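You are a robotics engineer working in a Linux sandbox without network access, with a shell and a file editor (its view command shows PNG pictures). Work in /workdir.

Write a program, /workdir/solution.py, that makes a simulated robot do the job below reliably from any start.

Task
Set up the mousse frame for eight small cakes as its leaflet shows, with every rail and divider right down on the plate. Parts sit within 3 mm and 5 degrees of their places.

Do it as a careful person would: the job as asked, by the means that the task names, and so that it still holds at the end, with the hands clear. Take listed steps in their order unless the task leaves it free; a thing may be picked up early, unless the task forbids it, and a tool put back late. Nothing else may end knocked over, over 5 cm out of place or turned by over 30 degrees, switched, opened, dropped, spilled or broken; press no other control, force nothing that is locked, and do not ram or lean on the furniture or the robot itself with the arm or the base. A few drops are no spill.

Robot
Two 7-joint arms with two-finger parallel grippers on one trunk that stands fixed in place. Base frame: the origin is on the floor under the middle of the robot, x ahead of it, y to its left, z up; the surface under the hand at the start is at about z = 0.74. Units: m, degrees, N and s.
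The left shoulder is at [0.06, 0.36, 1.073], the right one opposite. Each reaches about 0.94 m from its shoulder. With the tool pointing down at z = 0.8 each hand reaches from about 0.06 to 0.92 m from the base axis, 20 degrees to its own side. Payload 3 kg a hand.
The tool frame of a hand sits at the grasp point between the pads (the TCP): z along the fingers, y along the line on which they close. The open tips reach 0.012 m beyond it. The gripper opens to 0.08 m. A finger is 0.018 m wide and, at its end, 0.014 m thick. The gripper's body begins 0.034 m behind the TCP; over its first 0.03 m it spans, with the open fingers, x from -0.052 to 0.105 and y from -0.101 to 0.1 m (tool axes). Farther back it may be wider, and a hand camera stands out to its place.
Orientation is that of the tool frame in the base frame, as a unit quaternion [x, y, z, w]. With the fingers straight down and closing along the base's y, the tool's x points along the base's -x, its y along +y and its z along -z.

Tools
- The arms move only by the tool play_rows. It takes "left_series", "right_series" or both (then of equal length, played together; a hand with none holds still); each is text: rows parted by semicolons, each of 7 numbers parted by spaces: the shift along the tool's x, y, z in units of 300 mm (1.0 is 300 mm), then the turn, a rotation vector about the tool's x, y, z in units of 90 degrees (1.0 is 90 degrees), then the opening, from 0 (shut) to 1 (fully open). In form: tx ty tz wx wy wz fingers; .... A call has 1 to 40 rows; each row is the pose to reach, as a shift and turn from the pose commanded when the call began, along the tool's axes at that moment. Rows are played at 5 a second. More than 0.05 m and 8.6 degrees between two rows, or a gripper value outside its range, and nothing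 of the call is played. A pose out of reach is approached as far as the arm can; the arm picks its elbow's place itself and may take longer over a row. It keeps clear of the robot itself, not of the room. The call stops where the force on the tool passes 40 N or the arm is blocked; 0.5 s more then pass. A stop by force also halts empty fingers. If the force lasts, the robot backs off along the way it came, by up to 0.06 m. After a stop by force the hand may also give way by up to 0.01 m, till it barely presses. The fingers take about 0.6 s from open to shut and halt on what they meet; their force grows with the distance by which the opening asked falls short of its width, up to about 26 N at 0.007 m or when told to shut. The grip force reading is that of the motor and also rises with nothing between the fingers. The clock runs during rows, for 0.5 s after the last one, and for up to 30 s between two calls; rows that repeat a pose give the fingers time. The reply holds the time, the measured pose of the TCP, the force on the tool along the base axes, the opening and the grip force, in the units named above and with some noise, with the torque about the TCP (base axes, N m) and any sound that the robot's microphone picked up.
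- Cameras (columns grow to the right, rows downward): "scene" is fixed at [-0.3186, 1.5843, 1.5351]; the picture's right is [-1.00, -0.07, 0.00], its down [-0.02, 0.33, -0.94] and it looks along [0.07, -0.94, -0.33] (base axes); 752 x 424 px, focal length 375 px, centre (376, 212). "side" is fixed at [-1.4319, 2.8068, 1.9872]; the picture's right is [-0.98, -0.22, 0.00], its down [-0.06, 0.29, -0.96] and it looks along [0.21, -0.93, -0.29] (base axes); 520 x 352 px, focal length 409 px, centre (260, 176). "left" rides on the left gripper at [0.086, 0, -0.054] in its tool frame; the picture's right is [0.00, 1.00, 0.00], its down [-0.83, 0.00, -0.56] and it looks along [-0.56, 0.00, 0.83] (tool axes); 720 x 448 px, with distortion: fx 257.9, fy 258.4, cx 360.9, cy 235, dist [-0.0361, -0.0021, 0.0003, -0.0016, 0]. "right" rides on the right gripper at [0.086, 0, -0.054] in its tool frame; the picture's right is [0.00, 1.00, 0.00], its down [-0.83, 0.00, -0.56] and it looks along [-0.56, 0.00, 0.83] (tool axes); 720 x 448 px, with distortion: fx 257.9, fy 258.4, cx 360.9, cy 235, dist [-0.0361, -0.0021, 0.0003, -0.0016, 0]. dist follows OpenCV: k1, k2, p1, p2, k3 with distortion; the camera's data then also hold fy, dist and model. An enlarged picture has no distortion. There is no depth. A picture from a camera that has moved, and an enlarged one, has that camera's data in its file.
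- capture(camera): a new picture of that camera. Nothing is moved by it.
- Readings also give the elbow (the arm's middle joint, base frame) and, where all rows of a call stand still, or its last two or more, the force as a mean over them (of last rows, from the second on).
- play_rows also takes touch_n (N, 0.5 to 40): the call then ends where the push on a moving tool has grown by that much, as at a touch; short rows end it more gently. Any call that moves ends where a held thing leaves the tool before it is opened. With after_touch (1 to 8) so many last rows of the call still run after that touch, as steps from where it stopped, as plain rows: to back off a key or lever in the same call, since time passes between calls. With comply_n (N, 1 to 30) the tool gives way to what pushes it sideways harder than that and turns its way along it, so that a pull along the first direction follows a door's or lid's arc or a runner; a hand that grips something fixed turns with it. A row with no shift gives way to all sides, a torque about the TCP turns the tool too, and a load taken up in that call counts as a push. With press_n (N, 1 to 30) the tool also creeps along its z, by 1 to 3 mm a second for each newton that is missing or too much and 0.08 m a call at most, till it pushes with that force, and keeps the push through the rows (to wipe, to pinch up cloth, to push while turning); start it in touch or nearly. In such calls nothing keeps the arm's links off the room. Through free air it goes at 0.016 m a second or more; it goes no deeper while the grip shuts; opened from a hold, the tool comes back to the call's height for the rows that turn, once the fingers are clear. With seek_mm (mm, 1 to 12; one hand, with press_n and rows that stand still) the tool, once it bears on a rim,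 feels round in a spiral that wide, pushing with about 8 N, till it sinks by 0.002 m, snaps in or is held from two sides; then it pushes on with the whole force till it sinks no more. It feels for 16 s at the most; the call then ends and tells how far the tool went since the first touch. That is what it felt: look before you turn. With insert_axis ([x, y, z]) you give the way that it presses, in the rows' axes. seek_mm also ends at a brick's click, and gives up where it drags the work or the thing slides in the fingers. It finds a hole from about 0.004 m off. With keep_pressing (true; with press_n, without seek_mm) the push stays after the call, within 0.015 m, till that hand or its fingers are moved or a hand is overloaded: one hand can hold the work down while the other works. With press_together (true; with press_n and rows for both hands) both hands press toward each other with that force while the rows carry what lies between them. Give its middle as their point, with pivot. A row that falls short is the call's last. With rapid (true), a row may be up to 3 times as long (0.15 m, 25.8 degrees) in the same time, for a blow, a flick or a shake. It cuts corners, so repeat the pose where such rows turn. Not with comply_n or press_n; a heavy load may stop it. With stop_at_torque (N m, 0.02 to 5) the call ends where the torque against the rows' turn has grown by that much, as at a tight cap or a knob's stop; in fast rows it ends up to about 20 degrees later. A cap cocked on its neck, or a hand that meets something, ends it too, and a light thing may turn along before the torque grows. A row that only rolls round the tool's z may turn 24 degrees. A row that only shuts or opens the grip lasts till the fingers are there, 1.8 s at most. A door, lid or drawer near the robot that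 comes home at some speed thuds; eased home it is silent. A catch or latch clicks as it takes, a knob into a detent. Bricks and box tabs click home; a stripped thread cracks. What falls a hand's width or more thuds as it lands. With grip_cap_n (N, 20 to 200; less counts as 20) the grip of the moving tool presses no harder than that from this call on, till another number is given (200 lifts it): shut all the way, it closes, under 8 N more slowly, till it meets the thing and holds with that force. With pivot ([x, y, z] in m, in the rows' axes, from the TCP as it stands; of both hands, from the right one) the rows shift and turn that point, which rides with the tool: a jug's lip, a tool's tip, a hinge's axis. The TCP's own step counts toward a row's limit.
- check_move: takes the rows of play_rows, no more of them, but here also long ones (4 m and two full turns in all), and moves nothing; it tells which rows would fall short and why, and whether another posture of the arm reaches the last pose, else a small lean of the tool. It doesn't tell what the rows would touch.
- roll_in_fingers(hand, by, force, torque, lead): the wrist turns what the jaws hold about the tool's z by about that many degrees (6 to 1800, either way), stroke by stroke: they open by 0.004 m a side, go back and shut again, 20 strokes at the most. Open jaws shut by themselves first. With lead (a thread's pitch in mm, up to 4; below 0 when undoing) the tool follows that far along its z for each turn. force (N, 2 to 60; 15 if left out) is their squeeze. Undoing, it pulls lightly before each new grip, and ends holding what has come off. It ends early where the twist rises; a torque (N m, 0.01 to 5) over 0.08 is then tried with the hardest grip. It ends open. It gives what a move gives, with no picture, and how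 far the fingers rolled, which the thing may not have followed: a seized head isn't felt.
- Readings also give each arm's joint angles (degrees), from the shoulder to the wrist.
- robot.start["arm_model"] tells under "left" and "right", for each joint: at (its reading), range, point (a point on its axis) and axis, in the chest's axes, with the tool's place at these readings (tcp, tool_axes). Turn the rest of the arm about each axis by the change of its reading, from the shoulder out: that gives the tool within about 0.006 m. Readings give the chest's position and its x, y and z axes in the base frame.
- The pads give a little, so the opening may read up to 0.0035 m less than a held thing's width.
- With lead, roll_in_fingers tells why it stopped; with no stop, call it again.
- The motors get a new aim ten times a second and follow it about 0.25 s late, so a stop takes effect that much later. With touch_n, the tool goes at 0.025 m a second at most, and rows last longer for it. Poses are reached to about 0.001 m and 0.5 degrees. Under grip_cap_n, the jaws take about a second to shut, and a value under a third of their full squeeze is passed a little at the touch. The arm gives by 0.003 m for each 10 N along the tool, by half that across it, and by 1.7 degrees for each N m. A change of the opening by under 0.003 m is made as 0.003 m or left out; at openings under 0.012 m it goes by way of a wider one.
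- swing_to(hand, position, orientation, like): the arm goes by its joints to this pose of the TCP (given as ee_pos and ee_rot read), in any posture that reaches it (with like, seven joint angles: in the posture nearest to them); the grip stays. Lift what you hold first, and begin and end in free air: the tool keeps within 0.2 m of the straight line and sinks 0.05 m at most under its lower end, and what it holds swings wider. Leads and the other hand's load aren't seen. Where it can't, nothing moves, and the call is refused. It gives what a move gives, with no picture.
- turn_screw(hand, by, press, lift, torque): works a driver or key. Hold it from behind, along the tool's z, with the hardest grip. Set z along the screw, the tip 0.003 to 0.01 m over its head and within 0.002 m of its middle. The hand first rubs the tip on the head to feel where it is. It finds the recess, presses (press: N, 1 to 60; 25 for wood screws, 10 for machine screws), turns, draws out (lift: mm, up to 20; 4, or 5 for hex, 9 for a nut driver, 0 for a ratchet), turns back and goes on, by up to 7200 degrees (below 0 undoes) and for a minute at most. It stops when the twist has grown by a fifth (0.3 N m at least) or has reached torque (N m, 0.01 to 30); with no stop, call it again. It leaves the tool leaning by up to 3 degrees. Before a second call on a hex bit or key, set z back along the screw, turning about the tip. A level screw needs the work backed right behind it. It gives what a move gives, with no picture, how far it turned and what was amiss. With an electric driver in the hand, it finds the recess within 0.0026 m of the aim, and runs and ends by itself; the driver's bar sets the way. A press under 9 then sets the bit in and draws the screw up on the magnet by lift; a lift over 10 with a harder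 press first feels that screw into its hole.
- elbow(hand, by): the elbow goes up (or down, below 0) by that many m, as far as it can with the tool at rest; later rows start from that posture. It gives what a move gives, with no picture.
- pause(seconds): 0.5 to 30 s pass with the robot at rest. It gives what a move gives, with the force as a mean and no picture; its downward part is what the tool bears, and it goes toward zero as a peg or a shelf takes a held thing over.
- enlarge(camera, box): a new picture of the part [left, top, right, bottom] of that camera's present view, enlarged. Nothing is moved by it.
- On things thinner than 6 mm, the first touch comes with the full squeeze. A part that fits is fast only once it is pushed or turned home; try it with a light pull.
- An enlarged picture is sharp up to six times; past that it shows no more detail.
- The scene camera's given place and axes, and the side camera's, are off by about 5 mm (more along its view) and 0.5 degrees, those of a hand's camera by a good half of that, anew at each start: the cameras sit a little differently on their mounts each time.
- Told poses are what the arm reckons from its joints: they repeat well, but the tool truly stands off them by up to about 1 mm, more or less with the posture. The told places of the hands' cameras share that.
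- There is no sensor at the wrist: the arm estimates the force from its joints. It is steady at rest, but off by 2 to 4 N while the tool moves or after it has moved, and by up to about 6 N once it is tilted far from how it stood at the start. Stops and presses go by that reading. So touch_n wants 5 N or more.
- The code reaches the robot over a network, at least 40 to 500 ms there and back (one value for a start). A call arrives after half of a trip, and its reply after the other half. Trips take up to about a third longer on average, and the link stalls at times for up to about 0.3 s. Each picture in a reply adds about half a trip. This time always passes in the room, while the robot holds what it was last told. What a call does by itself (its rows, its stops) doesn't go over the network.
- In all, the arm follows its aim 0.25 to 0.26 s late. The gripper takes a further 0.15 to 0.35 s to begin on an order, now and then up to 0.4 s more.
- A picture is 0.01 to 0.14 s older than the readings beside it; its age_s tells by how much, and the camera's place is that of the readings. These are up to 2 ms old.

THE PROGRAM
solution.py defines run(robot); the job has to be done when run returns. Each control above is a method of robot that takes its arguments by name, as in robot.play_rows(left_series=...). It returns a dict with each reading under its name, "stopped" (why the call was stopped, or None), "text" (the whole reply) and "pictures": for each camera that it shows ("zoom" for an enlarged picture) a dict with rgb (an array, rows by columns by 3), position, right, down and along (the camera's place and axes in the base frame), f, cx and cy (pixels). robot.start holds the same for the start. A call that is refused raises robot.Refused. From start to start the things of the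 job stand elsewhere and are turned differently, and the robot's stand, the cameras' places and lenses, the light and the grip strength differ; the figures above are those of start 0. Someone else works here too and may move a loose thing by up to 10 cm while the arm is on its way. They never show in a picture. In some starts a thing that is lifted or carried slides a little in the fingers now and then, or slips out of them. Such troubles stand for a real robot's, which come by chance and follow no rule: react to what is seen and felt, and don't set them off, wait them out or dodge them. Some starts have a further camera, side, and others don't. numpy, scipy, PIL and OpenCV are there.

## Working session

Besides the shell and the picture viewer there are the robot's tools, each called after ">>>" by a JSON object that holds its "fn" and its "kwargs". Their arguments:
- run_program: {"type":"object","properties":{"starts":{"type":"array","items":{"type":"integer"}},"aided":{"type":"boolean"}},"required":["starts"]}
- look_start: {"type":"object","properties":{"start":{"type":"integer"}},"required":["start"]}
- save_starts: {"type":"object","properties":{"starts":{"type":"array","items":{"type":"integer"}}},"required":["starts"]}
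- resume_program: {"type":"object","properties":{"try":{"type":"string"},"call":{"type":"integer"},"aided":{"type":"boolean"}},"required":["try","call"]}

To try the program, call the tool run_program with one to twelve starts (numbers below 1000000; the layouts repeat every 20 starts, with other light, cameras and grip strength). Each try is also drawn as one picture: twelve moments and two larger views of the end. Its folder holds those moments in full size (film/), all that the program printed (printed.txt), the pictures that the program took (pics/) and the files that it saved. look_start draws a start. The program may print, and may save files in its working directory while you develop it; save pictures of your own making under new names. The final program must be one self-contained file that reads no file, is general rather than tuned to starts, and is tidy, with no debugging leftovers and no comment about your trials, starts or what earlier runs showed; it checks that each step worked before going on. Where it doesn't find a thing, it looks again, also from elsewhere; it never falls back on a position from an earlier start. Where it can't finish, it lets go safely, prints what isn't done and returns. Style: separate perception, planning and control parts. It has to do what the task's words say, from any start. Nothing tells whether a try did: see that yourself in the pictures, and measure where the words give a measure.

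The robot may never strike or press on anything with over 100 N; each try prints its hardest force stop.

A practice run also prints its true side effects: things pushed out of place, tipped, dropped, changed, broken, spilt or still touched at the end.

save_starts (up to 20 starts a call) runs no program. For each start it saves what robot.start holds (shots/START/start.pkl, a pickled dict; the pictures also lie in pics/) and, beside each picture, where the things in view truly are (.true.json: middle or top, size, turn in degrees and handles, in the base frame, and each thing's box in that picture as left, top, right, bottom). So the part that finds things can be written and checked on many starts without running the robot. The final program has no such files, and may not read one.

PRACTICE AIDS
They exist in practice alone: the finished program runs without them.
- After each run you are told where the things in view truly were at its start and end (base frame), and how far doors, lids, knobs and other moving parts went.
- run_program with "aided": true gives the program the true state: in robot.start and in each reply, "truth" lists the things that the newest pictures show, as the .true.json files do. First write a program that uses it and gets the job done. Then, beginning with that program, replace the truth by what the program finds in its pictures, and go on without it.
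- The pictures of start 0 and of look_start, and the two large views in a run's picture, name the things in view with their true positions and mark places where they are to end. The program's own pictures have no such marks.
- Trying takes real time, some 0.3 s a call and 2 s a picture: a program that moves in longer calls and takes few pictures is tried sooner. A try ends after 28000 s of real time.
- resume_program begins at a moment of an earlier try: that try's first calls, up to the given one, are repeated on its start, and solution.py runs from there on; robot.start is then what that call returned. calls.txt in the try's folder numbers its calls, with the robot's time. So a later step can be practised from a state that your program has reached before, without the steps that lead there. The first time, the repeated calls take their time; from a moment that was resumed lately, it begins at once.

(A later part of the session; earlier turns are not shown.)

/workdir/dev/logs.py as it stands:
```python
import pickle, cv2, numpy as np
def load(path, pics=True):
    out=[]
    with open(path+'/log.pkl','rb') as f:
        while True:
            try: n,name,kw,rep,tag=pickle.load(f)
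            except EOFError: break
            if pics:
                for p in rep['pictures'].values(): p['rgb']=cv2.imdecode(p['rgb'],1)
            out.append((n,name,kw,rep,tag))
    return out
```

View /workdir/runs/022_start136/film.png

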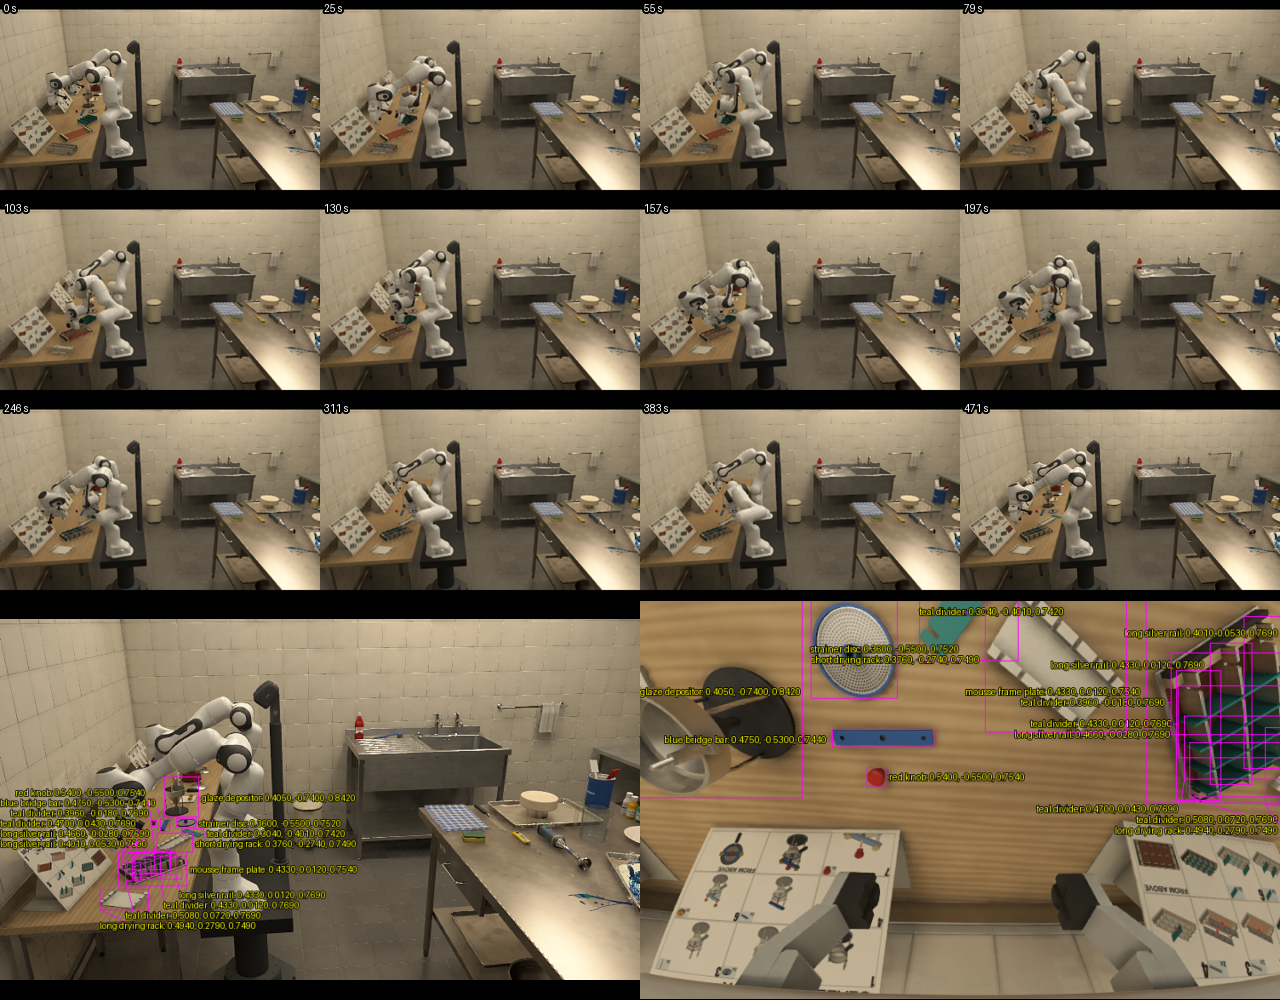

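```bash
cd /workdir/runs/022_start136; ls pics | grep png | tr '\n' ' '; echo; sed -n 150,504p calls.txt | awk '{printf "%s:%s:%s ", $1,$2,substr($4,1,5)}'
```

```text
000_left.png 000_right.png 000_scene.png 000_side.png 003_left.png 006_right.png 010_right.png 014_right.png 020_right.png 023_right.png 027_right.png 033_left.png 037_left.png 040_left.png 044_left.png 047_left.png 051_left.png 063_left.png 064_zoom.png 072_left.png 073_zoom.png 077_left.png 086_left.png 088_zoom.png 095_left.png 096_zoom.png 100_left.png 109_left.png 110_zoom.png 117_left.png 118_zoom.png 124_right.png 139_right.png 140_zoom.png 146_right.png 148_zoom.png 151_right.png 160_right.png 161_zoom.png 168_right.png 169_zoom.png 172_right.png 181_right.png 182_zoom.png 189_right.png 190_zoom.png 193_right.png 202_right.png 203_zoom.png 210_right.png 211_zoom.png 214_right.png 225_right.png 229_right.png 232_right.png 242_left.png 507_left.png 510_left.png 513_left.png 517_left.png 520_left.png 523_left.png 527_left.png 532_left.png 535_left.png 539_left.png 542_left.png 545_left.png 
150:199.5:play_ 151:200.9:play_ 152:201.1:check 153:203.9:play_ 154:204.1:captu 155:204.8:enlar 156:206.8:play_ 157:208.1:play_ 158:209.4:play_ 159:210.7:play_ 160:212.1:play_ 161:212.3:captu 162:213.0:enlar 163:214.1:check 164:216.5:play_ 165:216.7:captu 166:217.6:check 167:218.4:play_ 168:220.4:play_ 169:222.4:play_ 170:223.9:play_ 171:224.0:check 172:228.0:play_ 173:228.2:captu 174:228.8:enlar 175:230.7:play_ 176:232.1:play_ 177:233.7:play_ 178:234.7:play_ 179:236.2:play_ 180:236.3:captu 181:237.0:enlar 182:238.0:check 183:241.8:play_ 184:241.9:captu 185:242.8:check 186:243.8:play_ 187:245.8:play_ 188:247.8:play_ 189:249.8:play_ 190:251.4:play_ 191:253.6:swing 192:253.7:check 193:257.2:play_ 194:257.3:captu 195:257.6:check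 196:261.2:play_ 197:261.3:captu 198:261.6:check 199:264.6:play_ 200:264.8:captu 201:279.7:play_ 202:279.9:check 203:282.5:play_ 204:282.7:check 205:282.8:check 206:282.9:check 207:283.1:check 208:289.1:play_ 209:289.3:captu 210:289.6:check 211:290.5:play_ 212:292.3:play_ 213:294.9:play_ 214:296.5:play_ 215:297.9:play_ 216:298.4:play_ 217:299.3:play_ 218:299.4:check 219:300.2:play_ 220:300.4:check 221:300.5:check 222:301.4:play_ 223:301.5:check 224:301.7:check 225:302.5:play_ 226:302.6:check 227:302.8:check 228:303.6:play_ 229:303.8:check 230:303.9:check 231:304.8:play_ 232:304.9:check 233:305.1:check 234:305.9:play_ 235:306.0:check 236:306.2:check 237:307.0:play_ 238:307.2:check 239:307.3:check 240:308.1:play_ 241:308.3:check 242:308.4:check 243:309.3:play_ 244:309.4:check 245:309.6:check 246:310.4:play_ 247:310.5:check 248:310.7:check 249:311.5:play_ 250:311.7:check 251:311.8:check 252:312.6:play_ 253:312.8:check 254:312.9:check 255:313.8:play_ 256:313.9:check 257:314.1:check 258:314.9:play_ 259:315.0:check 260:315.2:check 261:316.0:play_ 262:316.2:check 263:316.3:check 264:317.1:play_ 265:317.3:check 266:317.4:check 267:318.2:play_ 268:318.4:check 269:318.5:check 270:319.4:play_ 271:319.5:check 272:319.6:check 273:320.5:play_ 274:320.6:check 275:320.8:check 276:321.6:play_ 277:321.7:check 278:321.9:check 279:322.7:play_ 280:322.9:check 281:323.0:check 282:323.9:play_ 283:324.0:check 284:324.1:check 285:325.0:play_ 286:325.1:check 287:325.3:check 288:326.1:play_ 289:326.2:check 290:326.4:check 291:327.2:play_ 292:327.4:check 293:327.5:check 294:328.3:play_ 295:328.5:check 296:328.6:check 297:329.5:play_ 298:329.6:check 299:329.7:check 300:330.6:play_ 301:330.7:check 302:330.9:check 303:331.7:play_ 304:331.8:check 305:332.0:check 306:332.8:play_ 307:333.0:check 308:333.1:check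 309:333.9:play_ 310:334.1:check 311:334.2:check 312:335.1:play_ 313:335.2:check 314:335.4:check 315:336.2:play_ 316:336.3:check 317:336.5:check 318:337.3:play_ 319:337.4:check 320:337.6:check 321:338.4:play_ 322:338.6:check 323:338.7:check 324:339.5:play_ 325:339.7:check 326:339.8:check 327:339.9:check 328:340.1:check 329:340.2:check 330:340.3:check 331:340.5:check 332:340.6:check 333:340.8:check 334:340.9:check 335:341.0:check 336:341.2:check 337:341.3:check 338:341.4:check 339:341.6:check 340:341.7:check 341:341.9:check 342:342.0:check 343:342.1:check 344:342.2:check 345:342.4:check 346:342.5:check 347:342.6:check 348:342.8:check 349:342.9:check 350:343.1:check 351:343.2:check 352:343.4:check 353:343.5:check 354:343.6:check 355:343.8:check 356:343.9:check 357:344.0:check 358:344.2:check 359:344.3:check 360:344.4:check 361:345.3:play_ 362:345.4:check 363:345.6:check 364:346.4:play_ 365:346.5:check 366:346.7:check 367:347.5:play_ 368:347.6:check 369:347.8:check 370:348.6:play_ 371:348.8:check 372:348.9:check 373:349.8:play_ 374:349.9:check 375:350.0:check 376:350.9:play_ 377:351.0:check 378:351.1:check 379:352.0:play_ 380:352.1:check 381:352.3:check 382:353.1:play_ 383:353.2:check 384:353.4:check 385:354.2:play_ 386:354.4:check 387:354.5:check 388:355.4:play_ 389:355.5:check 390:356.3:play_ 391:356.5:check 392:356.6:check 393:357.4:play_ 394:357.6:check 395:357.7:check 396:358.6:play_ 397:358.7:check 398:358.9:check 399:359.7:play_ 400:359.9:check 401:360.0:check 402:360.8:play_ 403:361.0:check 404:361.1:check 405:362.0:play_ 406:362.1:check 407:362.9:play_ 408:363.1:check 409:363.9:play_ 410:364.1:check 411:364.2:check 412:365.0:play_ 413:365.2:check 414:365.3:check 415:366.2:play_ 416:366.3:check 417:366.4:check 418:367.3:play_ 419:367.4:check 420:367.6:check 421:368.4:play_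 422:368.6:check 423:368.7:check 424:369.5:play_ 425:369.7:check 426:369.8:check 427:370.7:play_ 428:370.8:check 429:370.9:check 430:371.8:play_ 431:371.9:check 432:372.1:check 433:372.9:play_ 434:373.0:check 435:373.2:check 436:374.0:play_ 437:374.2:check 438:374.3:check 439:375.1:play_ 440:375.3:check 441:375.4:check 442:376.3:play_ 443:376.4:check 444:376.6:check 445:377.4:play_ 446:377.5:check 447:377.7:check 448:378.5:play_ 449:378.7:check 450:378.8:check 451:379.7:play_ 452:379.8:check 453:379.9:check 454:380.8:play_ 455:380.9:check 456:381.1:check 457:381.9:play_ 458:382.1:check 459:382.2:check 460:383.0:play_ 461:383.2:check 462:383.3:check 463:384.1:play_ 464:384.3:check 465:384.4:check 466:384.6:check 467:388.8:play_ 468:389.0:captu 469:389.2:check 470:392.7:play_ 471:392.8:captu 472:393.1:check 473:395.9:play_ 474:396.0:captu 475:404.8:check 476:407.7:play_ 477:407.8:captu 478:408.1:check 479:411.7:play_ 480:411.9:captu 481:412.1:check 482:415.1:play_ 483:415.3:captu 484:424.8:check 485:428.0:play_ 486:428.2:captu 487:430.3:play_ 488:432.8:swing 489:432.9:check 490:435.8:play_ 491:435.9:captu 492:436.2:check 493:439.2:play_ 494:439.3:captu 495:449.3:check 496:452.3:play_ 497:452.4:captu 498:452.7:check 499:456.4:play_ 500:456.5:captu 501:456.8:check 502:459.8:play_ 503:459.9:captu 504:471.1:play_ 
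```

```bash
cd /workdir/dev; cat hook.py; cat nn.sh; cat build.sh; cat inject.py; ./build.sh dev; cat rp.py
```

```text
# ---- development only
import pickle, time, traceback
_notes=open('notes.txt','w')
def note(*a): print(*a,file=_notes,flush=True)
def F(a): return '['+' '.join('%.1f'%x for x in a)+']'
U=spread_of(1,1,1,1,1,1)
class Recorder:
    def __init__(s, robot):
        s._r=robot; s.start=robot.start; s.Refused=robot.Refused; s._f=open('log.pkl','wb'); s.n=0; s.tag=None; s.truth=[]
        s._dump('start',{},robot.start)
    def _dump(s,name,kw,rep):
        rep=dict(rep); pics={}
        if rep.get('truth'): s.truth=rep['truth']
        for c,p in rep.get('pictures',{}).items():
            if c not in ('left','right','zoom'): continue
            p=dict(p); p['rgb']=cv2.imencode('.png',np.ascontiguousarray(p['rgb']))[1]; pics[c]=p
        rep['pictures']=pics
        pickle.dump((s.n,name,kw,rep,s.tag),s._f); s._f.flush()
    def __getattr__(s,name):
        f=getattr(s._r,name)
        def call(**kw):
            try: rep=f(**kw)
            except s.Refused as e: note('  %d REFUSED'%s.n,name,str(e)[:200]); raise
            s.n+=1; s._dump(name,kw,rep)
            if rep.get('stopped'): note('  %d stop'%s.n,rep['stopped'][15:75])
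            if name=='check_move' and 'fall short' in rep['text'] and 'other arm' not in rep['text']: note('  %d'%s.n,rep['text'][:110])
            return rep
        return call
REC=None
def wrap(cls,name,after):
    f=getattr(cls,name)
    def g(self,*a,**k):
        r=f(self,*a,**k); after(self,r,*a,**k); return r
    setattr(cls,name,g)
_sup=support; LAST=[None]
def support(*a,**k):
    LAST[0]=_sup(*a,**k); return LAST[0]
def S(): return '%.2f/%d'%LAST[0] if LAST[0] else '-'
def terr(part):
    c=[t for t in REC.truth if part.kind.name in t['name']]
    if not c: return ''
    t=min(c,key=lambda t:norm(t['centre']-part.pose[:3,3])); return 'T'+F((part.pose[:3,3]-t['centre'])*1000)+' tilt %d'%t['tilt']
wrap(Scene,'find_stand',lambda s,r,st,*a,**k: LAST[0][1]>k.get('least',0) and (r is None or LAST[0][0]<(0.56 if st is s.plate else 0.44)) and note('  %d stand'%REC.n,'plate' if st is s.plate else 'rack',r is not None,S()))
wrap(Scene,'update_leaflets',lambda s,r,*a: note('leaflets',[F([*(l.pose@shift(x=.0965))[:2,3]*100,yaw_of(l.pose)/DEG-90]) for l in s.leaflets]))
wrap(Scene,'update_held',lambda s,r,p,*a: note('  %d held'%REC.n,r,S(),F(step_of(same_way(p.local@turn(x=np.pi),np.eye(4)))/U),terr(p)))
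wrap(Scene,'update_set',lambda s,r,p,v,seat: note('  %d set'%REC.n,r,S(),F(step_of(inv(seat)@same_way(p.pose,seat))/U),'h %.1f'%(seating(p,seat)[0]*1000),terr(p)))
wrap(Scene,'update_loose',lambda s,r,p,*a: note('  %d loose'%REC.n,r,S(),F(p.pose[:3,3]*1000),'yaw %.0f tilt %.0f'%(yaw_of(p.pose)/DEG,np.arccos(p.pose[2,2])/DEG),terr(p)))
wrap(Scene,'update_part',lambda s,r,p,*a: (not r or LAST[0][0]<.47) and note('  %d part'%REC.n,r,S(),terr(p)))
wrap(Scene,'is_there',lambda s,r,p,*a: (not r or LAST[0][0]<.45) and note('  %d there'%REC.n,r,S(),terr(p)))
wrap(Arm,'swing',lambda s,r,g: s.twist>30*DEG and note('  %d untwist'%REC.n,s.joints))
wrap(Lookout,'calibrate',lambda s,r,arm,*a: note('cal',arm.side,F(step_of(arm.camera.correction)/U*[1,1,1,10,10,10]),'table %.4f'%s.scene.table))
for _n in ('press','drag','put_back','put_on_table','take_over'): wrap(Hands,_n,lambda s,r,*a,_n=_n: note('  %d'%REC.n,_n,r if isinstance(r,bool) else ''))
wrap(Hands,'let_down',lambda s,r,*a: r or note('  %d let_down False'%REC.n))
wrap(Job,'pick_up',lambda s,r,*a: r or note('  %d pick_up False'%REC.n))
wrap(Job,'hand_over',lambda s,r,*a: r or note('  %d hand_over False'%REC.n))
wrap(Job,'inspect',lambda s,r,*a: note('  %d inspect []'%REC.n))
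_close=Hands.close_on
def close_on(s,arm,part,grip):
    if part.holder is None: note('  %d grip'%REC.n,arm.side,'faces' if grip.by_faces else 'pinch',F(step_of(inv(part.pose)@grip.pose@DOWN)/U),'open %.0f head %.0f'%(grip.opening*1000,heading_of(grip.pose,arm.sign)/DEG))
    _close(s,arm,part,grip)
Hands.close_on=close_on
_adv=Job.advance; _seat=[None]
def advance(s,seat):
    if seat is not _seat[0]: note(REC.n,seat.name); _seat[0]=seat
    _adv(s,seat)
Job.advance=advance
wrap(Job,'make_room',lambda s,r,*a: note('  %d make_room'%REC.n,r))
_print=print
def print(*a,**k):
    if 'file' in k: return _print(*a,**k)
    note(REC.n,'>>',*a)
    if a[0][:3] in ('The','Not'): _print(*a)
_run=run
def run(robot):
    global REC
    REC=Recorder(robot); t=time.process_time()
    try: _run(REC)
    except Exception: note(traceback.format_exc()); raise
    note('cpu %.0f'%(time.process_time()-t))
#!/bin/sh
# notes without the routine lines
for d in "$@"; do echo "== $d"; grep -v -E "^cal|^leafl|held True .* \[-?[01]\.. -?[01]\.. [0-3]\.. -?[01]\.. -?[01]\.. |set True .* h -?0\.|force on the tool changed by as much|^[0-9]+ (middle|outer|inner)|part (False|True)|would fall short|stand .* True|slipped out" /workdir/runs/$d/notes.txt | cut -c1-130 | awk '{k=$0; sub(/^ *[0-9]+ /,"",k); if (k ~ /^loose/) {split(k,w," "); k=w[1] int(substr(w[4],2)/3) int(w[5]/3)}; c[k]++; if (c[k]<=2) print}' | head -${N:-30}; done
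#!/bin/sh
# build.sh [dev]
cd /workdir/dev
cat src/*.py > sol.py
if [ "$1" = dev ]; then cat sol.py hook.py inject.py > ../solution.py; elif [ "$1" = final ]; then cp sol.py ../solution.py; fi
"""Replays a logged try through a given solution file, as long as the calls are the same."""
import sys, types, cv2, numpy as np
from logs import load
class Diverged(BaseException): pass
class Fake:
    class Refused(Exception): pass
    def __init__(s,run,stop):
        s.L=load('/workdir/runs/'+run,False); s.n=0; s.stop=stop; s.start=s.dec(0)
    def dec(s,n):
        rep=dict(s.L[n][3]); rep['pictures']={c:dict(p,rgb=cv2.imdecode(p['rgb'],1)) for c,p in rep['pictures'].items()}
        return rep
    def __getattr__(s,name):
        def call(**kw):
            if s.n>=s.stop: raise Diverged('stop')
            if s.L[s.n+1][1]!=name:
                if name=='swing_to': raise s.Refused()
                raise Diverged('%d %s vs %s'%(s.n+1,name,s.L[s.n+1][1]))
            s.n+=1; return s.dec(s.n)
        return call
def replay(run,stop,path=None):
    import os
    os.makedirs('/tmp/rp',exist_ok=True); os.chdir('/tmp/rp')
    m=types.ModuleType('m'); exec(compile(open(path or '/workdir/runs/%s/solution.py'%run).read(),'m','exec'),m.__dict__)
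    fake=Fake(run,stop)
    if hasattr(m,'Recorder'): m.Recorder._dump=lambda s,n,k,rep: rep.get('truth') and setattr(s,'truth',rep['truth']); m.REC=m.Recorder(fake); fake2=m.REC
    else: fake2=fake
    job=m.Job(fake2)
    try: job.work()
    except Diverged as e: print('ended',e)
    os.chdir('/workdir/dev')
    return m,job,fake
```

>>> {"fn": "run_program", "kwargs": {"starts": [136], "aided": true}}

```text
start 136: the program ran to its end; ended at 437 s after 222 calls; force stops 0; side effects: none; picture: runs/023_start136/film.png
truly, at the start (base frame, m): mousse frame plate middle [0.433, 0.012, 0.754], turned 39.0 degrees; long silver rail middle [0.506, 0.313, 0.766], turned -18.0 degrees; long silver rail middle [0.494, 0.279, 0.766], turned -18.0 degrees; long silver rail middle [0.483, 0.244, 0.766], turned -18.0 degrees; teal divider middle [0.415, -0.214, 0.766], turned -33.0 degrees; teal divider middle [0.395, -0.244, 0.766], turned -33.0 degrees; teal divider middle [0.376, -0.274, 0.766], turned -33.0 degrees; teal divider middle [0.356, -0.304, 0.766], turned -33.0 degrees; teal divider middle [0.336, -0.334, 0.766], turned -33.0 degrees; short drying rack middle [0.376, -0.274, 0.749], turned -123.0 degrees; blue bridge bar middle [0.475, -0.53, 0.744], turned -90.0 degrees; frame leaflet middle [0.764, 0.119, 0.873], turned -99.0 degrees; red knob middle [0.54, -0.55, 0.754], turned 90.0 degrees; strainer disc middle [0.36, -0.55, 0.752], turned -90.0 degrees; long drying rack middle [0.494, 0.279, 0.749], turned -108.0 degrees; glaze depositor middle [0.405, -0.74, 0.842], turned -90.0 degrees
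truly, at the end (base frame, m): mousse frame plate middle [0.433, 0.012, 0.754], turned 39.0 degrees; long silver rail middle [0.506, 0.315, 0.766], turned -18.0 degrees; long silver rail middle [0.501, 0.302, 0.774], turned -18.0 degrees; long silver rail middle [0.433, 0.012, 0.769], turned 39.0 degrees; teal divider middle [0.415, -0.214, 0.766], turned -33.0 degrees; teal divider middle [0.395, -0.244, 0.766], turned -33.0 degrees; teal divider middle [0.376, -0.274, 0.766], turned -33.0 degrees; teal divider middle [0.356, -0.304, 0.766], turned -33.0 degrees; teal divider middle [0.336, -0.334, 0.766], turned -33.0 degrees; blue bridge bar middle [0.475, -0.53, 0.744], turned -90.0 degrees; long drying rack middle [0.494, 0.279, 0.749], turned -108.0 degrees; short drying rack middle [0.376, -0.274, 0.749], turned -123.0 degrees; red knob middle [0.54, -0.55, 0.754], turned 90.0 degrees; strainer disc middle [0.36, -0.55, 0.752], turned -90.0 degrees; glaze depositor middle [0.405, -0.74, 0.842], turned -90.0 degrees
Not done, because a rail that got away can't be found. Left undone: outer rail, outer rail, middle divider, inner divider, inner divider, outer divider, outer divider.
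```

```bash
cd /workdir/dev; cat ../runs/023_start136/notes.txt | cut -c1-160 | head -70; cat t9.py; cat t10.py
```

```text
leaflets ['[76.0 11.5 -98.6]']
cal right [-1.8 1.8 0.2 0.9 -1.9 -2.9] table 0.7399
cal left [2.8 1.5 -1.9 -2.4 0.3 0.7] table 0.7393
40 middle rail
  54 held True 0.70/235 [0.9 -0.0 1.5 0.3 -0.3 0.1] T[-1.0 0.1 0.3] tilt 0
  61 set True 0.65/456 [0.3 0.1 0.5 0.8 -0.0 -0.1] h 0.6 T[-0.7 0.3 -0.2] tilt 0
61 outer rail
  69 stop 4 (left hand): the held thing left the tool; the commanded p
69 >> outer rail: the rail slipped out of the fingers
  78 stand rack True 0.34/1397
  78 part False 0.30/762 T[-0.6 -2.4 0.1] tilt 7
  78 loose True 0.51/440 [678.2 222.3 753.2] yaw 81 tilt 124 T[177.2 -79.7 -20.8] tilt 42
  78 pick_up False
  78 drag False
  78 make_room False
  81 stand rack False 0.52/17
  84 stand rack False 0.34/346
  87 stand rack True 0.43/464
87 >> outer rail: the rack was not where it had been
  96 loose False 0.47/393 [678.2 222.3 753.2] yaw 81 tilt 124 T[177.2 -79.7 -20.8] tilt 42
  105 loose False 0.34/374 [678.2 222.3 753.2] yaw 81 tilt 124 T[177.2 -79.7 -20.8] tilt 42
  114 stand rack True 0.43/959
  114 loose False 0.45/509 [678.2 222.3 753.2] yaw 81 tilt 124 T[177.2 -79.7 -20.8] tilt 42
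  123 loose False 0.31/561 [678.2 222.3 753.2] yaw 81 tilt 124 T[177.2 -79.7 -20.8] tilt 42
  132 right hand would fall short: row 3, 4, 5 (row 3: the arm is stretched; short by 0.003 m and 3.0 degrees; no cl
  135 part False 0.89/21 T[-0.7 -2.9 -0.9] tilt 0
  135 loose False 0.49/492 [678.2 222.3 753.2] yaw 81 tilt 124 T[177.2 -79.7 -20.8] tilt 42
  139 right hand would fall short: row 3, 4 (row 3: the arm is stretched; short by 0.019 m and 8.0 degrees; no clear
  140 right hand would fall short: row 3, 4 (row 3: the arm is stretched; short by 0.047 m and 15.0 degrees; no clea
  152 loose False 0.42/475 [678.2 222.3 753.2] yaw 81 tilt 124 T[177.2 -79.7 -20.8] tilt 42
  161 stand rack True 0.39/1320
  161 part True 0.43/767 T[-0.3 -1.7 -0.2] tilt 7
  161 loose False 0.38/459 [678.2 222.3 753.2] yaw 81 tilt 124 T[177.2 -79.7 -20.8] tilt 42
  170 part False 0.68/30 T[-1.0 -1.9 -1.1] tilt 0
  170 part False 0.71/24 T[-1.3 -1.8 -1.1] tilt 0
  170 loose False 0.40/728 [678.2 222.3 753.2] yaw 81 tilt 124 T[177.2 -79.7 -20.8] tilt 42
  181 stand rack True 0.36/1302
  181 part False 0.40/674 T[-0.9 -2.4 0.5] tilt 7
  181 loose False 0.49/248 [678.2 222.3 753.2] yaw 81 tilt 124 T[177.2 -79.7 -20.8] tilt 42
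  190 loose False 0.39/724 [678.2 222.3 753.2] yaw 81 tilt 124 T[177.2 -79.7 -20.8] tilt 42
  200 loose False 0.56/272 [678.2 222.3 753.2] yaw 81 tilt 124 T[177.2 -79.7 -20.8] tilt 42
  209 loose False 0.33/429 [678.2 222.3 753.2] yaw 81 tilt 124 T[177.2 -79.7 -20.8] tilt 42
  220 loose False 0.51/203 [678.2 222.3 753.2] yaw 81 tilt 124 T[177.2 -79.7 -20.8] tilt 42
220 >> Not done, because a rail that got away can't be found. Left undone: outer rail, outer rail, middle divider, inner divider, inner divider, outer divider, 
cpu 172
from logs import load
import sys,numpy as np
L=load('/workdir/runs/'+sys.argv[1],False)
for n,name,kw,rep,tag in L[int(sys.argv[2]):int(sys.argv[3])]:
    o={k:v for k,v in kw.items() if 'series' not in k}
    side=[k[:-7] for k in kw if 'series' in k] or [kw.get('hand')]
    if name in('play_rows','swing_to'):
        s=side[0]; print(n,name[:4],s,len(kw.get(s+'_series','').split(';')),o if name=='play_rows' else '',np.round(rep[s+'_ee_pos'],3),np.round(rep[s+'_joint angles']).astype(int),np.round(rep[s+'_wrist_force']),rep[s+'_finger_gap'],(rep['stopped'] or '')[10:90],'SHORT' if 'short' in rep['text'] else '')
from logs import load
import sys,cv2,numpy as np
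from tb import sheet
L=load('/workdir/runs/'+sys.argv[1],True)
ims=[]
for n in map(int,sys.argv[2:]):
    for c,p in L[n][3]['pictures'].items():
        im=p['rgb'][::-1,::-1,::-1].copy(); cv2.putText(im,'%d %s'%(n,c),(5,20),0,0.6,(0,255,255),2); ims.append(im)
    print(n,[(t['name'][:9],list(map(float,t['centre'])),t['yaw'],t['tilt']) for t in L[n][3].get('truth',[]) if 'teal' in t['name'] or 'short' in t['name']])
sheet('a.png',ims,2)
```

```bash
cd /workdir/dev; cat src/3_perception.py
```

```text
# ----------------------------------------------------------------------------
# Perception: pictures, and fitting shapes to them
# ----------------------------------------------------------------------------

BINS = 8
BLURS = (5.0, 2.2, 1.0)
CHANCE = 0.35
ARM_ERROR = spread_of(0.6, 0.6, 0.6, 0.1, 0.1, 0.1)


def ramp(values, low, high):
    return np.clip((values - low) / (high - low), 0, 1)


def camera_pose(picture):
    pose = shift(*picture["position"])
    axes = np.stack([picture["right"], picture["down"], picture["along"]], 1)
    pose[:3, :3] = Rotation.from_matrix(axes).as_matrix()
    return pose


class Camera:
    """A hand's camera: its place on the tool as told, and the correction to that."""

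    def __init__(self, picture, tool):
        self.mount = inv(tool) @ camera_pose(picture)
        self.correction = np.eye(4)


class View:
    """An undistorted picture with maps of its edges and colours."""

    def __init__(self, picture, camera, hands):
        self.camera = camera
        self.told = camera_pose(picture)
        self.anchor = np.eye(4)
        self.tool = self.told @ inv(camera.mount)
        self.hands = hands
        self.lens = np.array([[picture["f"], 0, picture["cx"]],
                              [0, picture.get("fy", picture["f"]), picture["cy"]], [0, 0, 1]])
        rgb = np.asarray(picture["rgb"], np.float32)
        self.size = np.array(rgb.shape[1::-1])
        grid = cv2.initUndistortRectifyMap(
            self.lens, np.array(picture.get("dist", np.zeros(5)), float), None, self.lens,
            tuple(map(int, self.size)), cv2.CV_32FC1)
        self.rgb = cv2.remap(rgb, *grid, cv2.INTER_CUBIC, borderMode=cv2.BORDER_REPLICATE)
        self.smooth = cv2.GaussianBlur(self.rgb.clip(0, 255), (0, 0), 0.7)
        self._find_edges()
        self._maps = {}

    @property
    def pose(self):
        return self.anchor @ self.told @ self.camera.correction

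    def _find_edges(self):
        """Thin colour edges, each with its direction and how distinct it is."""
        level = cv2.GaussianBlur(self.smooth.mean(2), (0, 0), 6)[..., None] + 20
        gx, gy = (cv2.Scharr(self.smooth, -1, *order, scale=1 / 32) / level
                  for order in ((1, 0), (0, 1)))
        xx, xy, yy = (gx * gx).mean(2), (gx * gy).mean(2), (gy * gy).mean(2)
        strength = np.sqrt((xx + yy + np.hypot(xx - yy, 2 * xy)) / 2)
        across = np.arctan2(2 * xy, xx - yy) / 2
        grain = np.percentile(strength, 35)
        self.faint, self.clear = 0.004 + 1.5 * grain, 0.022 + 2.5 * grain
        u, v = np.meshgrid(*(np.arange(n, dtype=np.float32) for n in self.size))
        crest = strength > self.faint
        for side in (-1, 1):
            crest &= strength >= cv2.remap(strength, u + side * np.cos(across),
                                           v + side * np.sin(across), cv2.INTER_LINEAR)
        self.edge_pixels = np.argwhere(crest)[:, ::-1]
        self.edge_angles = across[crest] + np.pi / 2
        self.edge_weights = ramp(strength[crest], self.faint, self.clear)

    def maps(self, level):
        """Evidence from 0 to 255: edges by direction, then plain, teal and red."""
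        if level not in self._maps:
            blur = BLURS[level]
            layers = []
            u, v = self.edge_pixels.T
            for angle in np.arange(BINS) * np.pi / BINS:
                off = np.abs(wrapped(2 * (self.edge_angles - angle))) / 2
                layer = np.zeros(self.size[::-1], np.float32)
                layer[v, u] = self.edge_weights * ramp(off, 28 * DEG, 14 * DEG)
                layers.append(cv2.GaussianBlur(layer, (0, 0), blur) * blur * 2.5)
            layer[v, u] = self.edge_weights
            plain = 1 - cv2.GaussianBlur(layer, (0, 0), 2.0) * 8
            red, green, blue = cv2.split(cv2.GaussianBlur(self.smooth, (0, 0), blur / 2) + 4)
            teal = ramp(np.sqrt(green * blue) / red, 1.05, 1.4)
            layers += [0.6 * plain * (1 - teal), teal, ramp(red / green, 1.55, 1.85)]
            stack = (np.clip(layers, 0, 1) * 255).astype(np.uint8)
            stack[:, [0, -1]] = stack[:, :, [0, -1]] = 255 * CHANCE
            self._maps[level] = stack
        return self._maps[level]

    def pixels(self, in_camera):
        scaled = in_camera @ self.lens.T
        return scaled[..., :2] / np.maximum(scaled[..., 2:], 1e-3)

    def project(self, points):
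        return self.pixels(carried(inv(self.pose), points))

    def lift(self, pixels, height):
        """The points at a height that these pixels show."""
        pose = self.pose
        rays = np.insert(pixels, 2, 1, axis=-1) @ (pose[:3, :3] @ inv(self.lens)).T
        reach = (height - pose[2, 3]) / np.minimum(rays[..., 2], -0.2)
        return pose[:3, 3] + rays * reach[..., None]

    def visible(self, shape, pose, boxes=()):
        """The samples of a shape that are in the picture and not covered."""
        points = carried(pose, shape.points)
        pixels = self.project(points)
        inside = ((pixels > 6) & (pixels < self.size - 7)).all(1)
        eye = self.pose[:3, 3]
        samples = shape.samples[inside & facing(shape.samples, carried(inv(pose), eye))]
        covers = np.array([*self.hands, *(pose @ shape.boxes), *boxes])
        return samples[~hidden(carried(pose, samples[:, :3]), eye, covers)]

    def without(self, things, boxes):
        """This view with the edges of known things, each a shape and its pose, faded out."""
        rest = copy.copy(self)
        rest.edge_weights, rest._maps = self.edge_weights.copy(), {}
        starts, ends = [], []
        for shape, pose in things:
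            samples = self.visible(shape, pose, boxes)
            samples = samples[samples[:, 12] < PLAIN]
            dots = [self.project(carried(pose, samples[:, :3] + along * samples[:, 3:6]))
                    for along in np.arange(-5, 7) * MM]
            starts += dots[:-1]
            ends += dots[1:]
        starts, run = np.concatenate(starts), np.concatenate(ends) - np.concatenate(starts)

        def keys(pixels, angles):
            return np.c_[pixels, 2.5 * np.cos(2 * angles), 2.5 * np.sin(2 * angles)]

        known = cKDTree(keys(starts, np.arctan2(run[:, 1], run[:, 0])))
        distance, _ = known.query(keys(self.edge_pixels, self.edge_angles),
                                  distance_upper_bound=2.2)
        rest.edge_weights[np.isfinite(distance)] *= CHANCE
        return rest

    def evidence(self, samples, poses, level):
        """How well each sample agrees with the picture (0 to 1) at each of the poses."""
        matrix = (self.lens @ (inv(self.pose) @ poses)[:, :3]).astype(np.float32)
        samples = samples.astype(np.float32)
        at = matrix[:, :, :3] @ samples[:, :3].T + matrix[:, :, 3:]
        along = matrix[:, :, :3] @ samples[:, 3:6].T
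        u, v = (at[:, axis] / np.maximum(at[:, 2], 1e-3) for axis in (0, 1))
        angle = np.arctan2(along[:, 1] - v * along[:, 2], along[:, 0] - u * along[:, 2])
        cues = samples[:, 12].astype(int)
        layer = np.where(cues < PLAIN, np.rint(angle * BINS / np.pi).astype(int) % BINS,
                         BINS + cues - PLAIN)
        u = (u + 0.5).clip(0, self.size[0] - 1).astype(int)
        v = (v + 0.5).clip(0, self.size[1] - 1).astype(int)
        return self.maps(level)[layer, v, u] * np.float32(1 / 255)

    def segments(self, count=250):
        """The longest straight edges, bridged over notches, as pairs of pixels."""
        found = [np.zeros((0, 4))]
        for angle in np.arange(BINS) * np.pi / BINS:
            alike_in_angle = np.abs(wrapped(2 * (self.edge_angles - angle))) < 40 * DEG
            u, v = self.edge_pixels[alike_in_angle & (self.edge_weights > 0.45)].T
            mask = np.zeros(self.size[::-1], np.uint8)
            mask[v, u] = 255
            lines = cv2.HoughLinesP(mask, 1, 0.5 * DEG, 18, minLineLength=28, maxLineGap=16)
            if lines is not None:
                found.append(lines[:, 0])
        ends = np.concatenate(found).reshape(-1, 2, 2)
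        return ends[np.argsort(-norm(ends[:, 1] - ends[:, 0], axis=1))[:count]]

    def match(self, samples, camera_from_body, reach):
        """Looks across each edge sample for the nearest edge or line in the picture.

        Gives the pixels found, the directions searched and a weight for each.
        """
        pixels = self.pixels(carried(camera_from_body, samples[:, :3]))
        ahead = self.pixels(carried(camera_from_body, samples[:, :3] + samples[:, 3:6] * MM))
        along = unit(ahead - pixels)
        across = along[:, ::-1] * [1, -1]
        offsets = np.arange(-reach - 2, reach + 2.01, 0.5)
        spots = pixels[:, None] + offsets[:, None] * across[:, None]
        light = sum(cv2.remap(self.smooth, (spots + k * along[:, None]).astype(np.float32), None,
                              cv2.INTER_CUBIC, borderMode=cv2.BORDER_REPLICATE)
                    for k in (-1.2, 0, 1.2)) / 3
        light /= light.mean((1, 2), keepdims=True) + 20
        edge = np.sqrt(((light[:, 4:-2] - light[:, 2:-4]) ** 2).mean(2))
        line = (2 * light[:, 3:-3] - light[:, 6:] - light[:, :-6])[:, :, 1:].mean(2) / 2
        signal = np.where(samples[:, 12:13] == LINE, line, edge)
        before, middle, after = signal[:, :-2], signal[:, 1:-1], signal[:, 2:]
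        offsets = offsets[4:-4]
        merit = ((middle >= before) & (middle > after)) * np.exp(-(offsets / reach) ** 2 * 1.5)
        merit *= ramp(middle, self.faint, 2 * self.clear)
        best = np.arange(len(samples)), merit.argmax(1)
        bend = np.maximum(2 * middle[best] - before[best] - after[best], 1e-6)
        offset = offsets[best[1]] + (0.25 * (after[best] - before[best]) / bend).clip(-0.25, 0.25)
        weight = ramp(middle[best], self.faint, self.clear) * (merit[best] > 0) * samples[:, 13]
        return pixels + offset[:, None] * across, across, weight


def facing(samples, eyes):
    """Which samples lie on a side that is turned to the eye (in the shape's frame)."""
    rays = unit(eyes[..., None, :] - samples[:, :3])
    slant = np.maximum((rays * samples[:, 6:9]).sum(-1), (rays * samples[:, 9:12]).sum(-1))
    return slant > np.where(samples[:, 12] < PLAIN, 0.1, 0.3)


def support(views, shape, pose, boxes=()):
    """The mean evidence for a shape at a pose, and the number of samples in view."""
    evidence = np.concatenate([view.evidence(view.visible(shape, pose, boxes), pose[None], 2)[0]
                               for view in views])
    return (float(evidence.mean()) if len(evidence) else 0.0), len(evidence)


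def screen(views, shape, poses, keep, level=1, points=120):
    """The best of many rough poses, judged by a few samples, without near repeats."""
    samples = shape.samples[np.random.default_rng(0).permutation(len(shape.samples))[:points]]
    scores = np.zeros(len(poses))
    for done in range(0, len(poses), 2000):
        some = poses[done:done + 2000]
        for view in views:
            eyes = (inv(some) @ view.pose[:, 3])[:, :3].astype(np.float32)
            gain = view.evidence(samples, some, level) - CHANCE
            scores[done:done + 2000] += (gain * facing(samples.astype(np.float32), eyes)).sum(1)
    kept = []
    for pose in poses[np.argsort(-scores)[:30 * keep]]:
        if len(kept) < keep and not any(alike(pose, other) for other in kept):
            kept.append(pose)
    return kept


def alike(pose, other, distance=6 * MM, angle=6 * DEG):
    """Whether two poses of a thing that looks the same from both ends nearly agree."""
    relative = inv(other) @ pose
    return (norm(relative[:3, 3]) < distance
            and min(abs(relative[0, 0]), relative[2, 2]) > np.cos(angle))


def climb(views, shape, pose, spread, boxes=(), levels=(1, 1, 2), crowd=60):
    """A random search round a pose that narrows step by step. Gives score and pose."""
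    random = np.random.default_rng(1)
    for stage, level in enumerate(levels):
        seen = [view.visible(shape, pose, boxes) for view in views]
        for scale in 0.4 ** (stage + np.arange(3) / 3):
            steps = random.normal(size=(crowd, 6)) * spread * scale
            steps *= random.random((crowd, 6)) < 0.6
            steps[0] = 0
            poses = pose @ pose_of(steps)
            scores = sum((view.evidence(samples, poses, level) - CHANCE).sum(1)
                         for view, samples in zip(views, seen))
            pose = poses[scores.argmax()]
    mean, count = support(views, shape, pose, boxes)
    return (mean - CHANCE) * count, pose


def adjust(sightings, place, spread, reaches=(3, 2, 1.5)):
    """Least squares on the edges of several sightings, each a view and its samples.

    place(x) gives the pose of the thing in each view's camera; x is expected
    within spread of zero. Gives x and its covariance.
    """
    sightings = [(view, samples[samples[:, 12] < PLAIN]) for view, samples in sightings]
    used = [i for i, (_, samples) in enumerate(sightings) if len(samples)]
    x, normal = np.zeros(len(spread)), np.eye(len(spread))

    def pixels(x):
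        poses = place(x * spread)
        return np.concatenate([sightings[i][0].pixels(carried(poses[i], sightings[i][1][:, :3]))
                               for i in used])

    for reach in reaches if used else ():
        poses = place(x * spread)
        matches = [sightings[i][0].match(sightings[i][1], poses[i], reach) for i in used]
        found, across, weight = (np.concatenate(column) for column in zip(*matches))
        start = pixels(x)
        miss = ((found - start) * across).sum(1)
        slopes = np.stack([((pixels(x + 0.01 * axis) - start) * across).sum(1) / 0.01
                           for axis in np.eye(len(x))], 1)
        step = np.zeros(len(x))
        for tolerance in reach * np.array([0.6, 0.4, 0.3, 0.3]):
            trust = weight / (1 + ((miss - slopes @ step) / tolerance) ** 2)
            normal = slopes.T @ (slopes * trust[:, None]) + np.eye(len(x))
            step = np.linalg.solve(normal, slopes.T @ (trust * miss) - x)
        x = x + step
    return x * spread, inv(normal) * np.outer(spread, spread)


def refine(views, shape, pose, spread, boxes=(), reaches=(3, 2, 1.5)):
    """The pose near a given one that fits the pictures' edges best."""
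    sightings = [(view, view.visible(shape, pose, boxes)) for view in views]
    starts = [inv(view.pose) @ pose for view in views]
    step, _ = adjust(sightings, lambda x: starts @ pose_of(x), spread, reaches)
    return pose @ pose_of(step)


def laid_along(views, shape, table):
    """Poses on the table that put one of a shape's lines on an edge in a picture."""
    steps = []
    for view in views:
        segments = view.segments()
        for direction, offset, height, half in shape.lines:
            for a, b in view.lift(segments, table + height * MM):
                slack = half * MM - norm(b - a) / 2
                if -0.1 < slack / (half * MM) < 0.8:
                    along = unit(b - a)
                    yaw = np.arctan2(along[1], along[0]) - direction
                    middle = (a + b) / 2 - offset * MM * np.array([-along[1], along[0], 0])
                    steps += [[*(middle + slide * along)[:2], table, 0, 0, yaw]
                              for slide in np.linspace(-slack, slack, 2 + int(abs(slack) / 0.003))]
    return pose_of(np.reshape(steps, (-1, 6)))


def find_on_table(views, shape, table, boxes, last=None):
    """Searches whole pictures for a thing that stands flat on the table; best fits first."""
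    rough = laid_along(views, shape, table)
    if last is not None:
        rough[rough[:, :3, 0] @ last[:3, 0] < 0, :2, :2] *= -1
    rough = screen(views, shape, rough, keep=8, points=200)
    fits = [climb(views, shape, pose, spread_of(4, 4, 1.5, 0, 0, 2), boxes, crowd=30)
            for pose in rough + ([] if last is None else [last])]
    return [pose for _, pose in sorted(fits, key=lambda fit: -fit[0])]


def edges_in_space(views, table, centre, radius, keep=40):
    """Straight edges near a place, raised to the heights where all views agree on them."""
    line = Shape()
    line.add_edge((0, 0, 0), (1000, 0, 0), Z, Z, spacing=100)
    heights = table + np.arange(2, 85, 2.5) * MM
    found = []
    for view in views:
        others = [other for other in views if other is not view]
        for segment in view.segments():
            a, b = (view.lift(np.tile(end, (len(heights), 1)), heights) for end in segment)
            if norm((a[0] + b[0])[:2] / 2 - centre[:2]) > radius:
                continue
            starts, runs = np.repeat(a, len(b), 0), (b[None] - a[:, None]).reshape(-1, 3)
            gentle = np.abs(runs[:, 2]) < 0.6 * norm(runs, axis=1)
            poses = np.tile(np.eye(4), (gentle.sum(), 1, 1))
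            poses[:, :3, 0], poses[:, :3, 3] = runs[gentle], starts[gentle]
            if len(poses):
                merit = np.prod([other.evidence(line.samples, poses, 1).mean(1) + 0.1
                                 for other in others], 0)
                merit = merit * (1 - 0.5 * np.abs(unit(runs[gentle])[:, 2]))
                run, start = poses[merit.argmax(), :3, ::3].T
                found.append((merit.max() * min(norm(run), 0.1), start, run))
    return [edge[1:] for edge in sorted(found, key=lambda edge: -edge[0])[:keep]]


def find_loose(views, kind, table, centre, radius, boxes):
    """Searches near a place for a part that may stand, lean or lie in any way."""
    rolls = [turn(x=angle * DEG) @ shift(0, y * MM, z * MM)
             for angle in range(0, 360, 10) for y in (-2, 2) for z in (-20, 20)]
    rough = [np.zeros((0, 4, 4))]
    for start, run in edges_in_space(views, table, centre, radius):
        along = pose_of([*(start + run / 2), 0, 0, np.arctan2(run[1], run[0])])
        along = along @ turn(y=-np.arcsin(unit(run)[2]))
        slack = max(0.0, kind.half - norm(run) / 2)
        rough += [along @ shift(x=slide) @ rolls for slide in (-0.7 * slack, 0, 0.7 * slack)]
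    rough = np.concatenate(rough)
    rough = rough[rough[:, 2, 3] - 20 * MM * np.abs(rough[:, 2, 2]) > table - 4 * MM]
    slides = np.array([shift(x=slide) for slide in np.arange(-kind.half, kind.half, 2.5 * MM)])
    rough = [screen(views, kind.shape, pose @ slides, keep=1, points=250)[0]
             for pose in screen(views, kind.shape, rough, keep=40)]
    rough = screen(views, kind.shape, np.reshape(rough, (-1, 4, 4)), keep=12, points=400)
    pitch = kind.notches[1] - kind.notches[0]
    twins = [pose @ change for pose in rough[:4]
             for change in (turn(x=np.pi), shift(x=-pitch), shift(x=pitch))]
    fits = [climb(views, kind.shape, pose, spread_of(3, 2.5, 2.5, 8, 2, 2), boxes)
            for pose in rough + twins]
    fits = [fit for fit in fits if clearance(fit[1] @ kind.shape.boxes, boxes) > -3 * MM]
    if not fits:
        return None
    best = climb(views, kind.shape, max(fits, key=lambda fit: fit[0])[1],
                 spread_of(2, 1.5, 1.5, 6, 1, 1), boxes)[1]
    for _ in range(2):
        best = refine(views, kind.shape, best, spread_of(2, 2, 2, 5, 2, 2), boxes)
    return best


def find_in_plane(views, kind, pivot, expected, slides, drops, swings, boxes):
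    """Finds a part that may have moved along the x and z of a frame and swung about its y."""
    steps = [[x * MM, 0, z * MM, 0, 0, 0] for x in slides for z in drops]
    shifted = pose_of(steps) @ inv(pivot) @ expected
    rough = np.concatenate([pivot @ turn(y=angle * DEG) @ shifted for angle in swings])
    rough = screen(views[-1:], kind.shape, rough, keep=8, level=0, points=300)
    fits = [climb(views, kind.shape, pose, spread_of(2, 1.2, 2, 1, 1.2, 0.4), boxes,
                  levels=(0, 1, 1, 2)) for pose in [expected, *rough]]
    return max(fits, key=lambda fit: fit[0])[1]


def calibrate(views, plates):
    """Fits a camera's seat on its hand so that all its views agree on a level plate.

    plates holds the plate as each view showed it. Gives the plate's pose, and the
    worst disagreement in units of the arm's usual error.
    """
    camera, rough = views[0].camera, levelled(plates[0])
    seen = [inv(view.pose) @ same_way(plate, rough) for view, plate in zip(views, plates)]
    spread = np.r_[spread_of(3, 3, 3, 0.3, 0.3, 0.3), spread_of(30, 30, 10, 0.03, 0.03, 5)]

    def misses(x):
        correction, plate = pose_of((x * spread).reshape(2, 6))
        return np.concatenate([x] + [step_of(inv(rough @ plate) @ view.told @ correction @ pose)
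                                     / ARM_ERROR for view, pose in zip(views, seen)])

    x = least_squares(misses, np.zeros(12)).x
    camera.correction, plate = pose_of((x * spread).reshape(2, 6))
    return levelled(rough @ plate), np.abs(misses(x)[12:]).max()
```

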